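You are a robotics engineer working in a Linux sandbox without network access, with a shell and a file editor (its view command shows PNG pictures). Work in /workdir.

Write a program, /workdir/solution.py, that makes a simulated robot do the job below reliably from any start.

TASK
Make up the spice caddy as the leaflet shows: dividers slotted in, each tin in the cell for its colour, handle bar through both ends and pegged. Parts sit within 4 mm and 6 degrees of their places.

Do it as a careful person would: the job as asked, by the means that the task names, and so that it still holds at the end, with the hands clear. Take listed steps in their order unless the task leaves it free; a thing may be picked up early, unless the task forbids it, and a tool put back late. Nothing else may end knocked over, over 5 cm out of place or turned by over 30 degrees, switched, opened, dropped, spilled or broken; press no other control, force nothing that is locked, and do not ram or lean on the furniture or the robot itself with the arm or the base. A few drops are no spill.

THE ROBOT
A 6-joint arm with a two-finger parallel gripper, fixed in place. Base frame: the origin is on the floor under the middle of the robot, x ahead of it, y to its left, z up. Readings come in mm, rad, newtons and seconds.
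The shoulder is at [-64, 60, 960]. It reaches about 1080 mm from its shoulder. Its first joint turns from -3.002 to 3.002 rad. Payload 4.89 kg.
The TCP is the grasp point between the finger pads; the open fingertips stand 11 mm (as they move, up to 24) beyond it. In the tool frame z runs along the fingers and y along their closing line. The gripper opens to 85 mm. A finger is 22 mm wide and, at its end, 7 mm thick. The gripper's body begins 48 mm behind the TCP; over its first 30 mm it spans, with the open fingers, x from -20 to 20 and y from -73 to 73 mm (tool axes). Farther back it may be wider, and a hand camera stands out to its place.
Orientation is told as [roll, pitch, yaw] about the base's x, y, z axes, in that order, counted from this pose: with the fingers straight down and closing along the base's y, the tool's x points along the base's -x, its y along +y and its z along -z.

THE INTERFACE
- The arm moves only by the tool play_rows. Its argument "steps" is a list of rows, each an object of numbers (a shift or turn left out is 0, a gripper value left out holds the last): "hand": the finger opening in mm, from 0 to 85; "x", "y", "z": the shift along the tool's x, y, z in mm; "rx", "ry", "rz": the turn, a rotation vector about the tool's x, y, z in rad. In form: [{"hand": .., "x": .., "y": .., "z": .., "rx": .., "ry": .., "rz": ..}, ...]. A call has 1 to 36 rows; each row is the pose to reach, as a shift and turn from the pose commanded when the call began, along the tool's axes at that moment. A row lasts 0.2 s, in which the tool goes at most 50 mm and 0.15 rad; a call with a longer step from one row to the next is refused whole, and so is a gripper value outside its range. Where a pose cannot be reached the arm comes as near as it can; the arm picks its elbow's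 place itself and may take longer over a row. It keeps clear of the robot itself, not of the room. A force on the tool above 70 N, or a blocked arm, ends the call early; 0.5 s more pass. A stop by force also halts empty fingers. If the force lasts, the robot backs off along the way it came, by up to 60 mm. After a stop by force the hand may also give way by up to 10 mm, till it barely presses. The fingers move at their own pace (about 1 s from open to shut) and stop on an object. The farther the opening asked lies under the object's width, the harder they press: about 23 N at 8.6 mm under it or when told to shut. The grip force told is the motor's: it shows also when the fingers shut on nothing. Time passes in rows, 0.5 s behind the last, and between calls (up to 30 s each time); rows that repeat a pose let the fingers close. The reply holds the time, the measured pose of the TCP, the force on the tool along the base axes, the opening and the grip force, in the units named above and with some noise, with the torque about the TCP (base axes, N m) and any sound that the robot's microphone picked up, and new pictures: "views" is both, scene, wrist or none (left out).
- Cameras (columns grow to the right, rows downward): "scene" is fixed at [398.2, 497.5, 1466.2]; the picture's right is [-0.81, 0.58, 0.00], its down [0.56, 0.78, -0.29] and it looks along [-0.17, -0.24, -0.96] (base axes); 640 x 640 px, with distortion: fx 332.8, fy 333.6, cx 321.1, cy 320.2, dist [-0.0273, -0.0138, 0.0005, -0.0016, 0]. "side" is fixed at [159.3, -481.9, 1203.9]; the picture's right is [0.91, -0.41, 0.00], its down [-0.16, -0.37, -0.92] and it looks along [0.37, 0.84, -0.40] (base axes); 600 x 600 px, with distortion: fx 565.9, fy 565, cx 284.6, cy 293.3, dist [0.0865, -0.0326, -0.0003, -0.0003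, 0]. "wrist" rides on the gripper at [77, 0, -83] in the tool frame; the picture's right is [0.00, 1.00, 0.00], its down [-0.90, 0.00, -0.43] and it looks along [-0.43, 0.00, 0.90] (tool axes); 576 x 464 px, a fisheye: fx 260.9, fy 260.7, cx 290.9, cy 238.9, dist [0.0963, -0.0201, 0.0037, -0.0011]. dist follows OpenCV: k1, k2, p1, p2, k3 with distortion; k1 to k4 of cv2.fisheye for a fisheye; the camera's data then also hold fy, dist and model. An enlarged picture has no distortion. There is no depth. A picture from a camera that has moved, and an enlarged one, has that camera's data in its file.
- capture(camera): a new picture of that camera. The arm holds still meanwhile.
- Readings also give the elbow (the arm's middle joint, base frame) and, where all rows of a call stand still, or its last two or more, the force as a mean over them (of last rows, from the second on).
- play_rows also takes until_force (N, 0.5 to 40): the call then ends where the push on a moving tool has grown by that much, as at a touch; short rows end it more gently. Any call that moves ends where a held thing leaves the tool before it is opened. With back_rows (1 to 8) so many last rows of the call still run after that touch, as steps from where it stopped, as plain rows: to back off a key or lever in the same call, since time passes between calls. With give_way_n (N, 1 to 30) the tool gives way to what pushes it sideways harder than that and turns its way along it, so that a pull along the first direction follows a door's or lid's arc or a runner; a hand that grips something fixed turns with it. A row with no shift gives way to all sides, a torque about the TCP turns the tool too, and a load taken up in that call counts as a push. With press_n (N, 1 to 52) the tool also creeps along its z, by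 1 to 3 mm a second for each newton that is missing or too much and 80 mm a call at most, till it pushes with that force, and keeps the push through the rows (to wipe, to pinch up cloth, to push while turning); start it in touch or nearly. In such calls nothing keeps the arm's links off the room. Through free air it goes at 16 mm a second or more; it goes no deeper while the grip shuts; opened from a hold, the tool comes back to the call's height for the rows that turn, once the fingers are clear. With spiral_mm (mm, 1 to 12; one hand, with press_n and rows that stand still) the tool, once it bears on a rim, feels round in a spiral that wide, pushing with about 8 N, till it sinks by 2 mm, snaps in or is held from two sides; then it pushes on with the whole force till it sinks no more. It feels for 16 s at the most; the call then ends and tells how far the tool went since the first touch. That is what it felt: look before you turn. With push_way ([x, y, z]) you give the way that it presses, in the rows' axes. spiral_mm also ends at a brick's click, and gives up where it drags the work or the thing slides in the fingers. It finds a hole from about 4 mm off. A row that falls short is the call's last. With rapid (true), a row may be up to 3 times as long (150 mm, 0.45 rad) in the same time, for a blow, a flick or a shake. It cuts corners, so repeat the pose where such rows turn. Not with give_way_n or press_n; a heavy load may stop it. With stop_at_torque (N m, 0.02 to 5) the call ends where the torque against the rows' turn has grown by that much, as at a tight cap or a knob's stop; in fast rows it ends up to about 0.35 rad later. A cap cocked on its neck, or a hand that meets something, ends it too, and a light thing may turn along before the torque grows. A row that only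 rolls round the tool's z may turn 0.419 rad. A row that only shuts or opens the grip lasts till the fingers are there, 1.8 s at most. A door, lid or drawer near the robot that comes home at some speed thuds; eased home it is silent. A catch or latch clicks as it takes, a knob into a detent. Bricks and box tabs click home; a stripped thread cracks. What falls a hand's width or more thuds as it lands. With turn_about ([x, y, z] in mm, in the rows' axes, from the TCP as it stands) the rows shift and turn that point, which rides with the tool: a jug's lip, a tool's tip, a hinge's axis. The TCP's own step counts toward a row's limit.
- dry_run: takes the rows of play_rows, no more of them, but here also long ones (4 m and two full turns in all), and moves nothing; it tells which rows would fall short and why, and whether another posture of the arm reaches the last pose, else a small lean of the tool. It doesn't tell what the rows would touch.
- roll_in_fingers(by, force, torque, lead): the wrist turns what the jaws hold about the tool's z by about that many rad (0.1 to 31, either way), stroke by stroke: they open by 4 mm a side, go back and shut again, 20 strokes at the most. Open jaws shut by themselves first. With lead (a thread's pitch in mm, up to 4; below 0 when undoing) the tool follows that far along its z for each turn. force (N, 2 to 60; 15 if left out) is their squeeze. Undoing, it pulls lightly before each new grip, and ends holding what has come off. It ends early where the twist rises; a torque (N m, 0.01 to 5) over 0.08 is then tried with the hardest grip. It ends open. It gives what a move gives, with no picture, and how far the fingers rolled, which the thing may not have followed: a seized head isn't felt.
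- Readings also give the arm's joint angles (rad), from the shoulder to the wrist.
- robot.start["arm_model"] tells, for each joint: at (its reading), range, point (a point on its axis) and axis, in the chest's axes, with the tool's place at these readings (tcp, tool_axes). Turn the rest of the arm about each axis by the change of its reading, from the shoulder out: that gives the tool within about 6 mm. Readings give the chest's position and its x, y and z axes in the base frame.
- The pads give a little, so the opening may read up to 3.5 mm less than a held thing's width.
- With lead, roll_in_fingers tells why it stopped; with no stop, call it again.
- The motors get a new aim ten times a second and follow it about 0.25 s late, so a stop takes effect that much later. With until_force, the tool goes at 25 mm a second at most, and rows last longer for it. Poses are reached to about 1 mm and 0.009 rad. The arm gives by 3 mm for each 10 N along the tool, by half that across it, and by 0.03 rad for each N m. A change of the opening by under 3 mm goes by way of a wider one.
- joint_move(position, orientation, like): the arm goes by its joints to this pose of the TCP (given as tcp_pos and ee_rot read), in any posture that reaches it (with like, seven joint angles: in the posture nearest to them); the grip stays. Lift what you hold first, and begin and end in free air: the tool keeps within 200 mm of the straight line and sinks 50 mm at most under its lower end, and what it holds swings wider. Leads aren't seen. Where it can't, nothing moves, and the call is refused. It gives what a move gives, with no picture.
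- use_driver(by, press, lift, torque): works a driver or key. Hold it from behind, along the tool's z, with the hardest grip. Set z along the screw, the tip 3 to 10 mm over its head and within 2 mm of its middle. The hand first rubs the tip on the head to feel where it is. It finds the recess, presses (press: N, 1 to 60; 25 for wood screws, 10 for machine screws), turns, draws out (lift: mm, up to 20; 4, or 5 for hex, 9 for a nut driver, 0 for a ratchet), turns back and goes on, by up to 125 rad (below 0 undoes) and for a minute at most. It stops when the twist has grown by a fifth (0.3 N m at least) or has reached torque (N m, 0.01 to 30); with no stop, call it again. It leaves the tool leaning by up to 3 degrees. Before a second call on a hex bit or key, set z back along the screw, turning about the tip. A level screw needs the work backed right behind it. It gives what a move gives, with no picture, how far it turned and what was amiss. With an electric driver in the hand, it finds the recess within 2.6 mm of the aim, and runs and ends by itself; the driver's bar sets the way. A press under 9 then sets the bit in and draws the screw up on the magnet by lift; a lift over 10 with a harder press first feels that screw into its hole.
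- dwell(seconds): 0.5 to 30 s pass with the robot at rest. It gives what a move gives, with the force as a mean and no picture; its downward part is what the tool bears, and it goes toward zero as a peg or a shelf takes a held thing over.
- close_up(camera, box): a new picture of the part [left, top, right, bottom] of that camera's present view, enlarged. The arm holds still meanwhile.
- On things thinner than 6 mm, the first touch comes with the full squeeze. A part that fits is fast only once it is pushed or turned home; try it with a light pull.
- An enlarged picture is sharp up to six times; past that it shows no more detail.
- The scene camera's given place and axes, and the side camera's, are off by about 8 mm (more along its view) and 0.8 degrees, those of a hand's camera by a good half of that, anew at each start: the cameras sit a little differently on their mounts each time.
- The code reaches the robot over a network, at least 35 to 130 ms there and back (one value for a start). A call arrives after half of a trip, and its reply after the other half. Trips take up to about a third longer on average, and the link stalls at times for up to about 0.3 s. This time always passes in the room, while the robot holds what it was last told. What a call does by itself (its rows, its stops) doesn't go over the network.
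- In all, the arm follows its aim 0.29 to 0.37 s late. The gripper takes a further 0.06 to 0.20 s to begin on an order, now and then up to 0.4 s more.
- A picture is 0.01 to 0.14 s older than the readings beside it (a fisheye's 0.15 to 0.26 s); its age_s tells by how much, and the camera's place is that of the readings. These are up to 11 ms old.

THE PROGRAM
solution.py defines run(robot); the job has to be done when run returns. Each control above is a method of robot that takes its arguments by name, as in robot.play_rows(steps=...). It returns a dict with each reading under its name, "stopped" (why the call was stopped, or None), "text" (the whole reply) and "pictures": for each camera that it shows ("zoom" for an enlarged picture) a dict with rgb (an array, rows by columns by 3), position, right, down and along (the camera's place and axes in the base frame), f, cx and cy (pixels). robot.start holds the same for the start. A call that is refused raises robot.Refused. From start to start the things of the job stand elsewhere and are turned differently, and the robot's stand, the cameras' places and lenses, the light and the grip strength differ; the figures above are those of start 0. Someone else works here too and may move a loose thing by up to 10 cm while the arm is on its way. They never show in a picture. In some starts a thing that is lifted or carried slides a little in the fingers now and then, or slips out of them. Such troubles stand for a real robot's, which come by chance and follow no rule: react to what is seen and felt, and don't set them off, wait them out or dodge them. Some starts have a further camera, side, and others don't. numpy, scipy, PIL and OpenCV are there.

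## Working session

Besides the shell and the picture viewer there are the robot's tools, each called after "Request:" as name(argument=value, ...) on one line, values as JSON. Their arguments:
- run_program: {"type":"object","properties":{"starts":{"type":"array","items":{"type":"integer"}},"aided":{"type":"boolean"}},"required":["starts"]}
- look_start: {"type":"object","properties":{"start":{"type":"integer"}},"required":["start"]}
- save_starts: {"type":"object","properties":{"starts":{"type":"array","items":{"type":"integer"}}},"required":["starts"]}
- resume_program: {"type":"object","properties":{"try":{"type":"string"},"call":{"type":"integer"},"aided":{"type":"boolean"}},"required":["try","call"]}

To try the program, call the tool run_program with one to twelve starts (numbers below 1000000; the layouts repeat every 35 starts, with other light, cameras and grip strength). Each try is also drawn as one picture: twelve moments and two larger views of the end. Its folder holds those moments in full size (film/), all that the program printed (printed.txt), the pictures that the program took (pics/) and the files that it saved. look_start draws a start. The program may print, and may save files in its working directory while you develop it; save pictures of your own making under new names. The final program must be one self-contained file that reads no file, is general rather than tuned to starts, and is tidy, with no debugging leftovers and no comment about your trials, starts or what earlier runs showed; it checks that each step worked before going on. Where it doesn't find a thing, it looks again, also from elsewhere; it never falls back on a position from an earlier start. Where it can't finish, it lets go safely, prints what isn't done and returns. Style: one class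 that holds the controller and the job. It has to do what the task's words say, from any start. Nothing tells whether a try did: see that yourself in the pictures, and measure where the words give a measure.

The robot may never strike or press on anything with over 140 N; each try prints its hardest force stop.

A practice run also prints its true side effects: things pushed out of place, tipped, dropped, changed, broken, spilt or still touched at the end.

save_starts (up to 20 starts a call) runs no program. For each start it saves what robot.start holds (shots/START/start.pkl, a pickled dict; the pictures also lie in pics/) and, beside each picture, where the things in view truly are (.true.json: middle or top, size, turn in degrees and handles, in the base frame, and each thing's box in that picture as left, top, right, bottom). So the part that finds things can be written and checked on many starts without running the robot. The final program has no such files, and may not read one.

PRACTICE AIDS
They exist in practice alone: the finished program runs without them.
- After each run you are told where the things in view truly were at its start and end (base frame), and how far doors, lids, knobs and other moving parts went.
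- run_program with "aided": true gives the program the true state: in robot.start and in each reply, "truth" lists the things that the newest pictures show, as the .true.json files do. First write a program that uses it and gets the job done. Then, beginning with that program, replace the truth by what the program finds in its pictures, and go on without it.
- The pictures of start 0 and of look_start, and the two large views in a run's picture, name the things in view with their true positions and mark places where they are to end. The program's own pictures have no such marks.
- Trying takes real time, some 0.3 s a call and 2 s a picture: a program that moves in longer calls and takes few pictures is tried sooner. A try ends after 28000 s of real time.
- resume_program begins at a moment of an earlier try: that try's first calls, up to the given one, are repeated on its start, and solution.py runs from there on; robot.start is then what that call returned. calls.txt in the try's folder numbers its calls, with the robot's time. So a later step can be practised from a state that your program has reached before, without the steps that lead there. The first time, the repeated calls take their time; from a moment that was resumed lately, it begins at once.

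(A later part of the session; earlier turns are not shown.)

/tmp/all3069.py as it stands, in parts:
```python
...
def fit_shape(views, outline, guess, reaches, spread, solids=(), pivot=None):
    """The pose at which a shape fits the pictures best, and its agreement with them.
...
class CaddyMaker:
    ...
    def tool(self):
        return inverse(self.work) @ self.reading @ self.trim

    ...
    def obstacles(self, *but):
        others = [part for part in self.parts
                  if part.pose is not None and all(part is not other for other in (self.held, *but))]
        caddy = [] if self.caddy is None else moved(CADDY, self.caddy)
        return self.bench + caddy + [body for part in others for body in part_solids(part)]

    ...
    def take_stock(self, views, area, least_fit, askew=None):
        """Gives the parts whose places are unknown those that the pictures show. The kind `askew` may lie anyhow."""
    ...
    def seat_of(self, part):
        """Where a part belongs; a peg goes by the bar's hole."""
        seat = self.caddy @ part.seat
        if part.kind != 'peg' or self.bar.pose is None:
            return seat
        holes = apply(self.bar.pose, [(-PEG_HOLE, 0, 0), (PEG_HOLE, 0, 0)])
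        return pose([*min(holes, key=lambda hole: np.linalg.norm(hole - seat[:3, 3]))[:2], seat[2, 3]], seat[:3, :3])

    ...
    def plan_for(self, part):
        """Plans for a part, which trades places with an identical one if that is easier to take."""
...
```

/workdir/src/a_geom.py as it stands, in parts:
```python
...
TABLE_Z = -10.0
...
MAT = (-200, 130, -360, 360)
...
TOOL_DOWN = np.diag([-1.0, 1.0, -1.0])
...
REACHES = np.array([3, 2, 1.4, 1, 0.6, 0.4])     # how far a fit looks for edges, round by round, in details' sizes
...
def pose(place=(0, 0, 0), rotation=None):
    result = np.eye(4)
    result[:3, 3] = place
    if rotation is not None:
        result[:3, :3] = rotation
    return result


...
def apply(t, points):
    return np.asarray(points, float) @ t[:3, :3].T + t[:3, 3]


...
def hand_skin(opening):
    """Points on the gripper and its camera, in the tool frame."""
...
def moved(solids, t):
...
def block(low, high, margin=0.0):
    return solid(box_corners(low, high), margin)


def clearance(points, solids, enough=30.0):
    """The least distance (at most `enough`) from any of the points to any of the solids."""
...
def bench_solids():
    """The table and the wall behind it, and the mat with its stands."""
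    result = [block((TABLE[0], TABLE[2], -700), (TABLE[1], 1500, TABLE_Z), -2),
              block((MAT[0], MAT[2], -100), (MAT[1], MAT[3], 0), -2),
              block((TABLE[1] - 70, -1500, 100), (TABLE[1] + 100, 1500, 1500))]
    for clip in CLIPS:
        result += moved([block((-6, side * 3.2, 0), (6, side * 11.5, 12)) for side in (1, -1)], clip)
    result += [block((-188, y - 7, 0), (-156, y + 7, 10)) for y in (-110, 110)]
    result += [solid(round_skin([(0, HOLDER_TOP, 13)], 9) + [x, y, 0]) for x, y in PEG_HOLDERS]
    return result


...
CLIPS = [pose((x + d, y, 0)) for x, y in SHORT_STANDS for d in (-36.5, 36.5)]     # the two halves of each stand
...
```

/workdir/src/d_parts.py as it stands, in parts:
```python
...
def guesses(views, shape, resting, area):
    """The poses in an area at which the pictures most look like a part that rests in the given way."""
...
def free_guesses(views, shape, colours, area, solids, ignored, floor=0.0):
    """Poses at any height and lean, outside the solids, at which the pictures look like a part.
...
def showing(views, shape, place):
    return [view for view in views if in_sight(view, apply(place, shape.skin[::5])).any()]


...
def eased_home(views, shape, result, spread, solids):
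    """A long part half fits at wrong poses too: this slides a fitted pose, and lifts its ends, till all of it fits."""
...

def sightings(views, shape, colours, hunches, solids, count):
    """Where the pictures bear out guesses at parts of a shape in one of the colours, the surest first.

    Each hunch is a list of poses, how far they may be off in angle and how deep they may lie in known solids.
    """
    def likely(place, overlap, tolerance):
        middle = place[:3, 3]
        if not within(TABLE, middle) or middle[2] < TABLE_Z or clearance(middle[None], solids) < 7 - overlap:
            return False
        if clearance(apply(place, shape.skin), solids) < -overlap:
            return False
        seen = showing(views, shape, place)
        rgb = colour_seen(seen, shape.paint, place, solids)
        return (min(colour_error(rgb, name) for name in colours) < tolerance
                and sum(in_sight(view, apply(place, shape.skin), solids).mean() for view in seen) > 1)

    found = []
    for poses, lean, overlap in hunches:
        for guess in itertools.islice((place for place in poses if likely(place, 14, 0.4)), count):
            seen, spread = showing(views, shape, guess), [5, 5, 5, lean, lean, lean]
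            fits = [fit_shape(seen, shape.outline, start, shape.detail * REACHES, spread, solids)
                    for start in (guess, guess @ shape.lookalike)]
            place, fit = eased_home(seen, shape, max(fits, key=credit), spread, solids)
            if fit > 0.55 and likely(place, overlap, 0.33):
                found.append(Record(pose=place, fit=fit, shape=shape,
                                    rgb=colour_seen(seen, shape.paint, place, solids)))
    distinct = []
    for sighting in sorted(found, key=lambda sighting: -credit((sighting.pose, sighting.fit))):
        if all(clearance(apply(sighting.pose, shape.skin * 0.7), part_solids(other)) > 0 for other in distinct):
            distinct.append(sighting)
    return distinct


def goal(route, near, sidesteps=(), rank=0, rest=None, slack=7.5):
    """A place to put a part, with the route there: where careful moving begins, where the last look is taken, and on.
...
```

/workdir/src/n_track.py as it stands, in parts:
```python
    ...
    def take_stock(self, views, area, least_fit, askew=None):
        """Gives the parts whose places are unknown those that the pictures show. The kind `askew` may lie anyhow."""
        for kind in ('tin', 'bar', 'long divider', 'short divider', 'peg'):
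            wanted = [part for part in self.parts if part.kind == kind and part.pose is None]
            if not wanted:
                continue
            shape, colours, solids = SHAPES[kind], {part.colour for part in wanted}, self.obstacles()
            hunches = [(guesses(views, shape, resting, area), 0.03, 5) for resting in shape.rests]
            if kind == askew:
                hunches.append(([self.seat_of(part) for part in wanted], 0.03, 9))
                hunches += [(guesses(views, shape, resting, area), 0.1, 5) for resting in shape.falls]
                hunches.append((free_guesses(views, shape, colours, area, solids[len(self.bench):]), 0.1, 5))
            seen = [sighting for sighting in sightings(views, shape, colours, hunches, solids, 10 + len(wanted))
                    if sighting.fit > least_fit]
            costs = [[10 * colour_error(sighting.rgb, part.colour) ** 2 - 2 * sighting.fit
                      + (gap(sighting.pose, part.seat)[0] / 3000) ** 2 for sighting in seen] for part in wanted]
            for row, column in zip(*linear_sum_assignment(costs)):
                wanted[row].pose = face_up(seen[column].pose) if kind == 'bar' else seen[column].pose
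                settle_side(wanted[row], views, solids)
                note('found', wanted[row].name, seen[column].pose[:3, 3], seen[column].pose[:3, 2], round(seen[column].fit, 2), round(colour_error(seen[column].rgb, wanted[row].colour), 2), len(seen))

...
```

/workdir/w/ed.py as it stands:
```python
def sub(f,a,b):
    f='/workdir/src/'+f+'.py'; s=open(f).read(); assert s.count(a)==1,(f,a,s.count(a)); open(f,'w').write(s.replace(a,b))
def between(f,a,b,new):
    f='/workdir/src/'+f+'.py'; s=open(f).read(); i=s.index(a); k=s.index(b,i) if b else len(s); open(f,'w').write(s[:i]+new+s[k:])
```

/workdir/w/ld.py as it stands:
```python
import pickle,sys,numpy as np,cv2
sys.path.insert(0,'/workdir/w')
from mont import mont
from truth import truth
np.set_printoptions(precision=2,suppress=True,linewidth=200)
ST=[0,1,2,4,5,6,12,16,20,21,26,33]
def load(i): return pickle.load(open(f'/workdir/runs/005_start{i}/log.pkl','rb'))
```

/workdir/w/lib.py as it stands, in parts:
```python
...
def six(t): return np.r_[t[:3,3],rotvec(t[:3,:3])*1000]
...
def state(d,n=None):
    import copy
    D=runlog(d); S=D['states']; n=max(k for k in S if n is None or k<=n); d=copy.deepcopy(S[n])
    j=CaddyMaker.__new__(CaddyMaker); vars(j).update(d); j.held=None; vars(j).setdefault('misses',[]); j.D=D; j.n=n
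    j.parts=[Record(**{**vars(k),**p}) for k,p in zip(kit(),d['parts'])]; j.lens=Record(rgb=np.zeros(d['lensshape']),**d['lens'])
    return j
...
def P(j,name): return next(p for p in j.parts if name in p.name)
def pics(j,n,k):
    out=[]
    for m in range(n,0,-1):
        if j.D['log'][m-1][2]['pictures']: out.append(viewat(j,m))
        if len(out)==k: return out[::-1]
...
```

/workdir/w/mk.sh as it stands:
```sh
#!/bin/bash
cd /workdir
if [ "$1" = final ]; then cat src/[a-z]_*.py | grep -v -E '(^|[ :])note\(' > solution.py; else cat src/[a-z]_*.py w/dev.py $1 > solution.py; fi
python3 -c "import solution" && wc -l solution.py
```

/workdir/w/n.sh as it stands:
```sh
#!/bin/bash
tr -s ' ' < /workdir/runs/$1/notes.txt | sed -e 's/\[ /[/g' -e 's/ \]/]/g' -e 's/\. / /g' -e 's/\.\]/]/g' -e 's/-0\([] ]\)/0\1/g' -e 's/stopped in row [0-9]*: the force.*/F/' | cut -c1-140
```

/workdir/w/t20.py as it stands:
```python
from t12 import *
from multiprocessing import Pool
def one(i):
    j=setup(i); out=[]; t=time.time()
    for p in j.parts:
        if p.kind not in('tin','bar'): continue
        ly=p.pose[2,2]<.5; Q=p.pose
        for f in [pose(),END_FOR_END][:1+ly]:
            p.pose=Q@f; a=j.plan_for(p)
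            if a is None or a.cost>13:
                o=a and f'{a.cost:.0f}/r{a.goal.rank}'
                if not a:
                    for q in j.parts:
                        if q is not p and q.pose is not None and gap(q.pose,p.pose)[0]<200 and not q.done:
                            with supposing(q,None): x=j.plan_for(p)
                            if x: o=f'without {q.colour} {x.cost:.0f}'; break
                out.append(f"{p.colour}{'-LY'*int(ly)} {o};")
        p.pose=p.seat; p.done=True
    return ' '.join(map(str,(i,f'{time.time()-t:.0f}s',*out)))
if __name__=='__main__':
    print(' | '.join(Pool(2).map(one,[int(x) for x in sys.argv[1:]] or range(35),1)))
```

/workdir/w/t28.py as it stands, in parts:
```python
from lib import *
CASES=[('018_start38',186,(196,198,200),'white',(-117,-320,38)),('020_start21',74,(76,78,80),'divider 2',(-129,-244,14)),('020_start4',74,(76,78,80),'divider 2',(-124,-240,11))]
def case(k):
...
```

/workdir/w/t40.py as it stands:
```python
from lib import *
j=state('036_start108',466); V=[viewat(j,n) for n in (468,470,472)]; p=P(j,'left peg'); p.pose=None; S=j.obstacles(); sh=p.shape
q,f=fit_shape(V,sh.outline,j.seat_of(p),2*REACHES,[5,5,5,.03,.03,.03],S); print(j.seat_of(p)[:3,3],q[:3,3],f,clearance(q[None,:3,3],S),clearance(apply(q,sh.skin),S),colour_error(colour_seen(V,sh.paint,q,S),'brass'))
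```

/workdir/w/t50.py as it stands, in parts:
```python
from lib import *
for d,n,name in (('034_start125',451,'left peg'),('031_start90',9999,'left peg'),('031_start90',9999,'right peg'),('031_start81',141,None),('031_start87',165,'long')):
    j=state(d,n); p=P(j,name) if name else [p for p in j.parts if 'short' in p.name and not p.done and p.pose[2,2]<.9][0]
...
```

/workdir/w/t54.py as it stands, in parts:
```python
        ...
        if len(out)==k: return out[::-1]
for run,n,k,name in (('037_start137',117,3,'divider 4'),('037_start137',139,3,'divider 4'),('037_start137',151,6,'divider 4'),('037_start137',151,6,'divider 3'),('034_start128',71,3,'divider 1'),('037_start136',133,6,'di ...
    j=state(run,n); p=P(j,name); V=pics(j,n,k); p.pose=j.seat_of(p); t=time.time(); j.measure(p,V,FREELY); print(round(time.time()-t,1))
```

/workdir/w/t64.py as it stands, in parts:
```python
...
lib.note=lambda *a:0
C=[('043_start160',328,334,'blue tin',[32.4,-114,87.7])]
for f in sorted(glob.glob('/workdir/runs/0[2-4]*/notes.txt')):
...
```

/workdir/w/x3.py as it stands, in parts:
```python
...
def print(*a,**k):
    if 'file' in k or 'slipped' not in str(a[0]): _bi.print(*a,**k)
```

```bash
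cd /workdir/w; python3 - <<'E'
from ed import *
between('n_track',"            hunches = [(guesses(views","            seen = [sighting for","""            hunches = [hunch(guesses(views, shape, resting, area), lean=0.03) for resting in shape.rests]
            if kind == askew:
                hunches.append(hunch([self.seat_of(part) for part in wanted], lean=0.03, overlap=9))
                hunches += [hunch(guesses(views, shape, resting, area)) for resting in shape.falls]
                hunches.append(hunch(free_guesses(views, shape, colours, area, solids, solids[len(self.bench):])))
                over_caddy = np.clip(area, (-90, -90, -190, -190), (90, 90, 190, 190))
                if min(over_caddy[1::2] - over_caddy[::2]) > 40:    # the caddy's own edges pass for poorly fitting wood
                    hunches.append(hunch(free_guesses(views, shape, colours, over_caddy, solids, [], 30),
                                         least_fit=0.62 if kind in ('tin', 'peg') else 0.78))
""")
sub('d_parts','''def sightings(views, shape, colours, hunches, solids, count):
    """Where the pictures bear out guesses at parts of a shape in one of the colours, the surest first.

    Each hunch is a list of poses, how far they may be off in angle and how deep they may lie in known solids.
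    """
''','''def hunch(poses, lean=0.1, overlap=5, least_fit=0.55):
    """Guesses, with how far off in angle they may be, how deep in known solids, and how well they must fit."""
    return Record(poses=poses, spread=[5, 5, 5, lean, lean, lean], overlap=overlap, least_fit=least_fit)


def sightings(views, shape, colours, hunches, solids, count):
    """Where the pictures bear out hunches about parts of a shape in one of the colours, the surest first."""
''')
between('d_parts',"    for poses, lean, overlap in hunches:","                found.append(Record(pose=place","""    for idea in hunches:
        for guess in itertools.islice((place for place in idea.poses if likely(place, 14, 0.4)), count):
            seen = showing(views, shape, guess)
            fits = [fit_shape(seen, shape.outline, start, shape.detail * REACHES, idea.spread, solids)
                    for start in (guess, guess @ shape.lookalike)]
            place, fit = eased_home(seen, shape, max(fits, key=credit), idea.spread, solids)
            if fit > idea.least_fit and likely(place, idea.overlap, 0.33):
""")
E
cat > t65.py <<'E'
from lib import *
for r,n0,n,name,c in (('043_start160',328,334,'blue',(30,-117)),('037_start137',263,281,'long',(-130,125)),('020_start21',86,86,'divider 2',(-69,39)),('031_start81',141,141,'divider 4',(-182,-130))):
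    j=state(r,n0); V=pics(j,n,3); p=P(j,name); p.pose=None
    j.take_stock(V,np.repeat(c,2)+np.array([-170,170,-170,170]),.68,p.kind)
    if p.pose is not None and name=='blue':
        pl=j.plan_for(p); print(pl and (pl.cost,pl.goal.rank,six(pl.pick.way.tool@pose(rotation=TOOL_DOWN))))
E
python3 t65.py; cd ..; w/n.sh 043_start159 | awk '/plan left peg/{f=1} f' | grep -E "left peg" | grep -E "plan|found|drag|TROU" | cut -c1-100 | sed 's/left peg //' | head -24
```

```text
found blue tin [  32.4 -114.    87.7] [-0.  -0.3  1. ] 0.77 0.18 1
(np.float64(1.446361232143825), 0, array([  -1.5,    0. ,   37.9,    0. , -150. ,    0. ]))
found long divider [-182.4   15.1    3.9] [-0.9  0.  -0.4] 0.86 0.31 1
found short divider 4 [-182.4   -5.3    2.5] [ 0.9 -0.   0.4] 0.71 0.1 2
[384] plan 26.6 hold [-19.8 0 8.5 0 -820.8 0] 22 to 1 [-150 -322 33]
[389] TROUBLE the fingers met something on their way to it
[395] found [-220.1 -72.3 -2.8] [-0.5 0.9 0] 0.76 0.07 1
[395] plan 24.9 hold [-21.7 0 0.7 0 -1970.8 0] 30 to 2 [-160 0 7]
[400] TROUBLE the fingers met something on their way to it
[406] found [-220 -72.2 -2.6] [-0.5 0.9 0] 0.82 0.06 1
[406] plan 24.9 hold [-21.8 0 0 0 -1570.8 0] 30 to 2 [-160 0 7]
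[411] TROUBLE the fingers met something on their way to it
[417] found [-220.1 -72.2 -2.4] [-0.5 0.9 0] 0.75 0.05 1
[417] plan 24.9 hold [-21.7 0 0.7 0 -1970.8 0] 30 to 2 [-160 0 7]
[422] TROUBLE the fingers met something on their way to it
[428] found [-220 -72.1 -2.5] [-0.5 0.9 0] 0.8 0.06 1
[428] plan 24.9 hold [-21.7 0 0.7 2618.5 0 -1735.8] 22 to 2 [-160 0 7]
[433] TROUBLE the fingers met something on their way to it
[439] found [-220.2 -71.9 -3] [-0.5 0.9 0] 0.86 0.05 1
[439] plan 27.1 hold [-21.7 0 0.7 2618.5 0 -1735.8] 30 to 2 [-160 0 7]
[452] plan 21.9 hold [-19.8 0 8.5 0 -820.8 0] 30 to 1 [-150 -322 33]
[460] TROUBLE it slipped out of the fingers
[466] found [-101.5 -111.1 6.8] [-0.6 -0.8 0] 0.74 0.1 1
[466] drag [-23 -55.4 0] [0.2 -0.3 -0.9]
[473] TROUBLE it had to be drawn clear
[479] found [-101.6 -110.4 7.2] [-0.7 -0.7 0] 0.83 0.11 1
[479] drag [-23 -55.4 0] [0.2 -0.3 -0.9]
[486] TROUBLE it had to be drawn clear
```

```bash
cd /workdir/w; cat > t66.py <<'E'
from lib import *
import re
for f in sorted(glob.glob('/workdir/runs/03[4-9]*/notes.txt')+glob.glob('/workdir/runs/04*/notes.txt')):
    r=f.split('/')[3]
    for l in open(f):
        m=re.match(r'\[(\d+)\] TROUBLE (.*) the fingers met',l)
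        if not m: continue
        n=int(m[1]); j=state(r,n-1); L=j.D['log']; k=max(i for i in range(n) if 'until_force' in L[i][1])
        j.reply=[o for _,_,o in L[:k] if 'tcp_pos' in o][-1]; a=j.tool; s=L[k][1]['steps'][-1]; goal_=a@pose([s[x] for x in 'xyz'])
        j.reply=L[k][2]; H=apply(j.tool,hand_skin(round(j.opening))); S=j.obstacles(); c=[clearance(H,[b])+b.margin for b in S]; b=int(np.argmin(c))
        print(r[:3],r[9:],n,m[2],(j.tool-goal_)[:3,3],'F',j.force,'near',b,round(c[b],1),np.round(S[b].corners.mean(0)).astype(int),str(j.reply['stopped'])[:22])
E
python3 t66.py | tr -s ' '
```

```text
039 140 324 handle bar [-0.3 0.4 2.1] F [-0.3 0.7 0. ] near 1 1.4 [-35 0 -50] stopped in row 11: the
043 143 57 short divider 1 [-4.3 -2.6 -1.8] F [0.1 0.3 0.5] near 36 6.1 [-130 -222 19] None
043 159 389 left peg [-0.4 1.5 1.7] F [-0.3 0.5 0.5] near 1 -0.1 [-35 0 -50] stopped in row 11: the
043 159 400 left peg [ 1.7 -4.1 8.6] F [-0.4 0.1 1.1] near 1 1.7 [-35 0 -50] stopped in row 11: the
043 159 411 left peg [0. 0.3 2.4] F [ 0.2 -0.3 -0.2] near 1 1.2 [-35 0 -50] stopped in row 11: the
043 159 422 left peg [ 0.9 -1.2 4.1] F [-0.4 -0.7 1.1] near 1 1.8 [-35 0 -50] stopped in row 11: the
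043 159 433 left peg [ 1.2 -1.2 4.8] F [-0.3 0.1 0. ] near 1 0.3 [-35 0 -50] stopped in row 11: the
```

```bash
cd /workdir/w; python3 - <<'E'
from ed import *
sub('a_geom','''    for clip in CLIPS:
        result += moved(''','''    result += [block((x - 1, MAT[2], TABLE_Z), (x + 1, MAT[3], 0), 0.5) for x in MAT[:2]]
    result += [block((MAT[0], y - 1, TABLE_Z), (MAT[1], y + 1, 0), 0.5) for y in MAT[2:]]
    for clip in CLIPS:
        result += moved(''')
sub('a_geom','and the mat with its stands."""','and the mat with its edges and stands."""')
E
timeout 570 python3 t20.py 2>&1 | tail -36 | cut -c1-60 | tr -s ' ' | tr '\n' '|' | cut -c1-1500; cd ..; w/mk.sh
```

```text
0 12s walnut 22/r0; | 1 12s yellow 18/r1; | 2 15s | 3 16s pi|
1982 solution.py
```

```bash
cd /workdir; ls; wc -l src/*.py solution.py; cat w/t20.py; cat w/mk.sh; cat w/n.sh
```

```text
pics
runs
shots
solution.py
src
src_v1
start0
w
   312 src/a_geom.py
    75 src/b_view.py
   206 src/c_edge.py
   439 src/d_parts.py
   256 src/m_arm.py
   168 src/n_track.py
   189 src/p_plan.py
   293 src/q_job.py
  1982 solution.py
  3920 total
from t12 import *
from multiprocessing import Pool
def one(i):
    j=setup(i); out=[]; t=time.time()
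    for p in j.parts:
        if p.kind not in('tin','bar'): continue
        ly=p.pose[2,2]<.5; Q=p.pose
        for f in [pose(),END_FOR_END][:1+ly]:
            p.pose=Q@f; a=j.plan_for(p)
            if a is None or a.cost>13:
                o=a and f'{a.cost:.0f}/r{a.goal.rank}'
                if not a:
                    for q in j.parts:
                        if q is not p and q.pose is not None and gap(q.pose,p.pose)[0]<200 and not q.done:
                            with supposing(q,None): x=j.plan_for(p)
                            if x: o=f'without {q.colour} {x.cost:.0f}'; break
                out.append(f"{p.colour}{'-LY'*int(ly)} {o};")
        p.pose=p.seat; p.done=True
    return ' '.join(map(str,(i,f'{time.time()-t:.0f}s',*out)))
if __name__=='__main__':
    print(' | '.join(Pool(2).map(one,[int(x) for x in sys.argv[1:]] or range(35),1)))
#!/bin/bash
cd /workdir
if [ "$1" = final ]; then cat src/[a-z]_*.py | grep -v -E '(^|[ :])note\(' > solution.py; else cat src/[a-z]_*.py w/dev.py $1 > solution.py; fi
python3 -c "import solution" && wc -l solution.py
#!/bin/bash
tr -s ' ' < /workdir/runs/$1/notes.txt | sed -e 's/\[ /[/g' -e 's/ \]/]/g' -e 's/\. / /g' -e 's/\.\]/]/g' -e 's/-0\([] ]\)/0\1/g' -e 's/stopped in row [0-9]*: the force.*/F/' | cut -c1-140
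```

```bash
cd /workdir/w; (timeout 560 python3 t20.py > /tmp/t20.txt 2>&1; cat /tmp/t20.txt | cut -c1-4000)
```

```text
0 12s walnut 22/r0; | 1 13s yellow 18/r1; | 2 14s | 3 16s pink 15/r0; | 4 34s yellow 22/r1; teal-LY 28/r2; teal-LY 28/r2; walnut 14/r0; | 5 41s green-LY 29/r2; blue-LY 18/r2; | 6 15s | 7 10s | 8 7s | 9 12s | 10 18s | 11 19s | 12 27s | 13 12s | 14 17s pink-LY 15/r2; pink-LY 14/r1; | 15 17s | 16 26s yellow-LY 16/r2; | 17 15s | 18 20s | 19 9s | 20 10s | 21 14s green-LY 16/r2; | 22 28s | 23 11s | 24 21s | 25 12s | 26 15s | 27 13s | 28 8s | 29 10s | 30 18s | 31 17s | 32 17s | 33 19s | 34 21s
```

```bash
cd /workdir; cat src/q_job.py
```

```text
    # ------------------------------------------------------------ handling parts

    def let_go(self, opening):
        """Opens the fingers and draws the hand back along itself."""
        if self.held:
            self.held.pose, self.held = self.tool @ self.in_hand, None
        self.grip(opening)
        path = list(itertools.takewhile(lambda tool: self.solve(tool) is not None,
                                        line(self.tool, self.tool @ pose(-HOVER * Z), 12)))
        self.play(path + path[-1:] * 2)

    def grasp(self, part, pick):
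        """Takes hold of a part after a last look at it; tells False if that look calls for a new plan."""
        def miss(why):
            self.misses.append(tool)
            self.let_go(pick.opening)
            return self.lose(part, why)

        self.travel(pick.tool @ pose(-HOVER * Z), pick.opening)
        planned = part.pose
        found_again = part.last is not None and np.linalg.norm(part.last - planned[:3, 3]) < 5
        if not self.measure(part, [self.close_up(part)], LEVEL) and not found_again:
            raise self.lose(part, 'it is no longer where it was')
        tool = part.pose @ inverse(planned) @ pick.tool
        if gap(tool, pick.tool)[0] > 3 or gap(tool, pick.tool)[1] > 0.04:
            return False
        part.last = None
        arrived = self.feel([tool @ pose(-40 * Z), tool], 4)
        if gap(self.tool, tool)[0] > (4 if arrived else 2):
            raise miss('the fingers met something on their way to it')
        self.grip(pick.width - 12)
        note('grasp', part.name, six(inverse(tool) @ self.tool), self.opening, self.force)
        if not -min(4.5, pick.width / 2) < self.opening - pick.width < 2.5:
            if 'divider' in part.kind:      # one that lay aslant rears up between the pads, and is left on its edge
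                self.grip(0)
            raise miss('the fingers did not close on it as planned')
        self.held, self.bite, self.sag = part, self.opening, -self.tool[2, :3]
        self.in_hand = pose((inverse(self.tool) @ tool)[:3, 3] * [1, 0, 1]) @ inverse(pick.way.tool)
        return True

    def guide(self, route, force, beyond=0.0):
        """Feels the held part along a route, and on by `beyond`; tells by how much it stopped short of the end."""
        direction = unit(route[-1][:3, 3] - route[-2][:3, 3])
        tools = [place @ inverse(self.in_hand) for place in (*route[:-1], shifted(route[-1], beyond * direction))]
        short = np.inf
        for _ in range(3):
            arrived = self.feel(tools, force)
            note('guide', six(inverse(route[-1]) @ self.tool @ self.in_hand), self.force, arrived)
            before, short = short, (tools[-1] - self.tool)[:3, 3] @ direction - beyond
            if arrived or short < 1.5 or short > before - 1.5:
                break
            tools = [tool for tool in tools if (tool - self.tool)[:3, 3] @ direction > -1]
        return short

    def feel_for_hole(self):
        """Rubs the held peg round on the rim that it bears on until it sinks in; tells how far it sank."""
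        before = self.tool
        self.play([self.commanded] * 2, press_n=6, spiral_mm=4, push_way=(-before[2, :3]).tolist())
        note('spiral', (self.tool - before)[:3, 3])
        return (before - self.tool)[2, 3]

    def back_out(self, route):
        """Takes the held part back to the beginning of the route on which it was held up."""
        direction, place = unit(route[-1][:3, 3] - route[-2][:3, 3]), self.tool @ self.in_hand
        behind = route[:1] + [step for step in route[1:] if (place - step)[:3, 3] @ direction > 1]
        self.feel([step @ inverse(self.in_hand) for step in behind[::-1]], 15)

    def put(self, part, target):
        """Brings the held part to a goal, lets it go and sees how it rests; tells False if its seat won't take it."""
        def route(offset):
            view, change = self.check_hold(), pose()
            if not target.rank:
                self.track_caddy([self.picture()])
                if part.kind == 'peg':
                    self.measure(self.bar, [view], (2, 2, 0.2, 0, 0, 0.002))
                change = self.seat_of(part) @ inverse(planned)
            return [change @ shifted(place, target.rest[:3, :3] @ offset * (place is not target.route[-1]))
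                    for place in target.route]

        planned = None if target.rank else self.seat_of(part)
        force = 12 if 'divider' in part.kind and not target.rank else 6
        beyond = 0 if part.kind == 'bar' and not target.rank else 3
        self.travel(target.route[0] @ inverse(self.in_hand))
        for offset in target.offsets:
            way = route(offset)
            if self.caddy_lost and not target.rank:
                return False
            self.guide(way[:2], 4)
            way = route(offset)
            short = self.guide(way[1:], force, beyond)
            if part.kind == 'peg' and short > target.near:
                short -= self.feel_for_hole()
            if short < target.near or (target.rank and offset is target.offsets[-1]):
                self.let_go(self.bite + target.slack)
                self.inspect(part, way[-1] @ inverse(target.route[-1]) @ target.rest, short < 2)
                return True
            self.back_out(way)
        return False

    def inspect(self, part, expected, felt_right):
        """Finds out how a part has come to rest: by one look where all went well, else by three."""
        released, part.pose = part.pose, expected
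        views = [self.close_up(part)]
        if felt_right and gap(released, expected)[0] < 3 and self.measure(part, views, (2, 2, 0.5, 0.01, 0.01, 0.02)):
            if gap(part.pose, expected)[0] < 2 and gap(part.pose, expected)[1] < 0.04:
                return
        for _ in range(2):
            views.append(self.look(expected[:3, 3], max(abs(part.shape.skin).max() + 20, 90), views))
        self.track_caddy(views[1:])
        part.pose = expected
        if not self.measure(part, views, FREELY, released):
            raise self.lose(part, 'it is not where it was put')

    def carry_out(self, part, plan):
        """Picks a part up and brings it to the plan's goal or, failing that, back to where it was."""
        note('plan', part.name, round(plan.cost, 1), 'hold', six(plan.pick.way.tool @ pose(rotation=TOOL_DOWN)), plan.pick.opening, 'to', plan.goal.rank, plan.goal.rest[:3, 3])
        if not self.grasp(part, plan.pick):
            return
        origin = self.tool @ self.in_hand
        self.play(line(self.tool, shifted(self.tool, 40 * Z), 8))
        if self.force[2] < -8:
            self.feel([origin @ inverse(self.in_hand)], 15)
            self.let_go(plan.pick.opening)
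            raise Impasse('it is jammed')
        try:
            if not self.put(part, plan.goal):
                raise Trouble('it did not go in')
        finally:
            if self.held:
                self.put(part, goal(from_above(origin, (65, 42, 0)), 7, [2.5 * Y, 5 * Y], 1))

    def draw_through(self, bar):
        """Takes the threaded bar near its leading end and draws it through the second hole to its seat."""
        seat = self.seat_of(bar)
        if seat[:3, 0] @ bar.pose[:3, 0] < 0:
            seat = seat @ pose(rotation=turn(Z, np.pi))
        behind = (inverse(seat) @ bar.pose)[0, 3]
        route = [seat @ pose(behind * X), seat]
        solids, options = self.obstacles(bar), []
        for x, tilt, angle in itertools.product((120, 90, 60), (0, -0.3, 0.3), around(2)):
            way = hold((120 - x) / 15 + 5 * abs(tilt), (-np.sign(behind) * np.cos(angle) * x, 0, 0), 5.5, 16, tilt)
            tools = [place @ pose(rotation=turn(Z, angle)) @ way.tool for place in (bar.pose, seat)]
            stages = [(tool @ pose(-back * Z), 30) for tool in tools for back in (0, HOVER)]
            options.append(Record(cost=way.cost + self.effort(stages, solids, AWKWARD), tool=tools[0], opening=30,
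                                  width=16, angle=angle, way=way))
        pick = min(options, key=lambda option: option.cost)
        note('draw', behind, pick.cost)
        if np.isinf(pick.cost):
            raise Impasse('it cannot be reached')
        if self.grasp(bar, pick):
            short = self.guide([place @ pose(rotation=turn(Z, pick.angle)) for place in route], 8)
            self.let_go(30)
            self.inspect(bar, bar.pose, short < 2)

    def make_room(self, part):
        """A loose neighbour that keeps the hand from a part, with a plan to move it aside."""
        others = [other for other in filter(self.loose, self.parts) if other is not part]
        others.sort(key=lambda other: clearance(apply(part.pose, part.shape.skin), part_solids(other), 300))
        for other in others[:3]:
            with supposing(other, None):
                plan = self.plan(part, self.ways_in(part) + self.stopovers(part))
            aside = [Record(**{**vars(stop), 'cost': 0}) for stop in self.stopovers(other)
                     if gap(stop.rest, part.pose)[0] > 130 and gap(stop.rest, other.pose)[0] > 30] if plan else []
            plan = self.plan(other, aside)
            if plan:
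                return other, plan
        return part, None

    def drag_clear(self, part):
        """Sets the shut fingers on a lying part that cannot be grasped, and draws it toward open ground."""
        drag = (part.kind == 'bar' or abs(part.pose[2, 2]) < 0.8) and self.plan_drag(part)
        if not drag:
            raise Impasse('no way to take it was found')
        note('drag', part.name, drag.shift, drag.tool[:3, 2])
        self.travel(drag.tool @ pose(-HOVER * Z), 0)
        planned = part.pose
        if self.measure(part, [self.close_up(part)], LEVEL):
            tool = shifted(drag.tool, (part.pose - planned)[:3, 3])
            if not self.feel([shifted(tool, 3 * Z), shifted(tool, -4 * Z)], 3) and gap(self.tool, tool)[0] < 6:
                self.play(line(self.commanded, shifted(self.commanded, drag.shift), 4),
                          press_n=3, push_way=(-tool[2, :3]).tolist(), give_way_n=6)
                note('dragged', (self.tool - tool)[:3, 3], self.force)
            self.play([shifted(self.commanded, 4 * Z)])
            self.let_go(0)
        raise self.lose(part, 'it had to be drawn clear')

    # ------------------------------------------------------------ the job

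    @property
    def bar(self):
        return next(part for part in self.parts if part.kind == 'bar')

    def loose(self, part):
        return part.pose is not None and not part.done

    def seated(self, part, grace=0.0):
        error = inverse(self.seat_of(part)) @ part.pose
        if np.linalg.norm(error[:3, 3]) < 30: note('seated?', part.name, error[:3, 3], error[:2, 2] * 57)
        leeway = np.add({'bar': (1.3, 3), 'peg': 3.2}.get(part.kind, 2.6), grace)
        return np.linalg.norm(error[:2, 3] / leeway) < 1 and -4 < error[2, 3] < 2.5 and error[2, 2] > np.cos(0.08)

    def threaded(self, bar):
        """Whether the bar passes through one of the caddy's holes."""
        holes = apply(inverse(bar.pose) @ self.caddy, [(0, side * (END_IN + END_OUT) / 2, HOLE_Z) for side in (1, -1)])
        return (abs(holes) < BAR / 2).all(1).any()

    def advance(self, part):
        """Takes a part one move nearer to its seat."""
        if part.kind == 'bar':
            if self.threaded(part):
                return self.draw_through(part)
            self.find_holes(part)
        plan = self.plan_for(part)
        if not plan:
            part, plan = self.make_room(part)
        if not plan:
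            return self.drag_clear(part)
        try:
            self.carry_out(part, plan)
        except Blocked:
            self.misses.append(plan.pick.tool)
            raise

    def fit_in(self, part):
        """Works on a part until it is seen in its seat, or nothing more can be done."""
        for _ in range(14):
            try:
                if self.caddy_lost:
                    self.search_caddy()
                if part.pose is None:
                    self.search(part)
                if not self.seated(part):
                    self.advance(part)
                part.done = self.seated(part)
                if part.done:
                    return
            except Trouble as trouble:
                note('TROUBLE', part.name, trouble)
                print(f'{part.name}: {trouble}')
                if self.held:
                    raise
                if isinstance(trouble, Impasse):
                    return

    def check_work(self, parts):
        """Looks at the caddy from all sides to see whether parts have stayed in their seats."""
        views = [view for side in (1, -1) for view in self.look_round(apply(self.caddy, 90 * side * Y)[:2])]
        self.review(views, [part for part in parts if part.done])
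        for part in parts:
            part.done = part.done and self.seated(part, 0.6)

    def make_up(self):
        """Does the leaflet's steps in turn. What is stuck or disturbed gets another turn before the next step."""
        self.get_bearings()
        for part in self.parts:
            if part.pose is None:
                with suppress(Impasse):
                    self.search(part)
        due = []
        for kind, step in itertools.groupby(self.parts, key=lambda part: part.kind):
            due += step
            for _ in range(3):
                for part in due:
                    if not part.done:
                        self.fit_in(part)
                self.check_work([part for part in due if part.kind == kind or 'divider' not in part.kind])
                if all(part.done for part in due):
                    break
            else:
                raise Impasse(f'the step with the {kind} could not be finished')

    def stand_back(self):
        """Sets down whatever is still held, and takes the hand away."""
        if self.held:
            self.feel([shifted(self.tool, -self.tool[2, 3] * Z)], 4)
            self.let_go(self.bite + 8)
        joints = self.raised(self.tool, 330)
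        if joints is not None:
            self.travel(self.tool_at(joints))

    def work_through(self):
        for task in (self.make_up, self.stand_back):
            try:
                task()
            except Exception as trouble:
                note('STOPPED', _tb.format_exc()[-500:])
                print(f'Stopped: {trouble}')
        missing = [part.name for part in self.parts if not part.done]
        print(f"Not in place: {', '.join(missing)}" if missing else 'The caddy is made up.')


def run(robot):
    CaddyMaker(robot).work_through()
```

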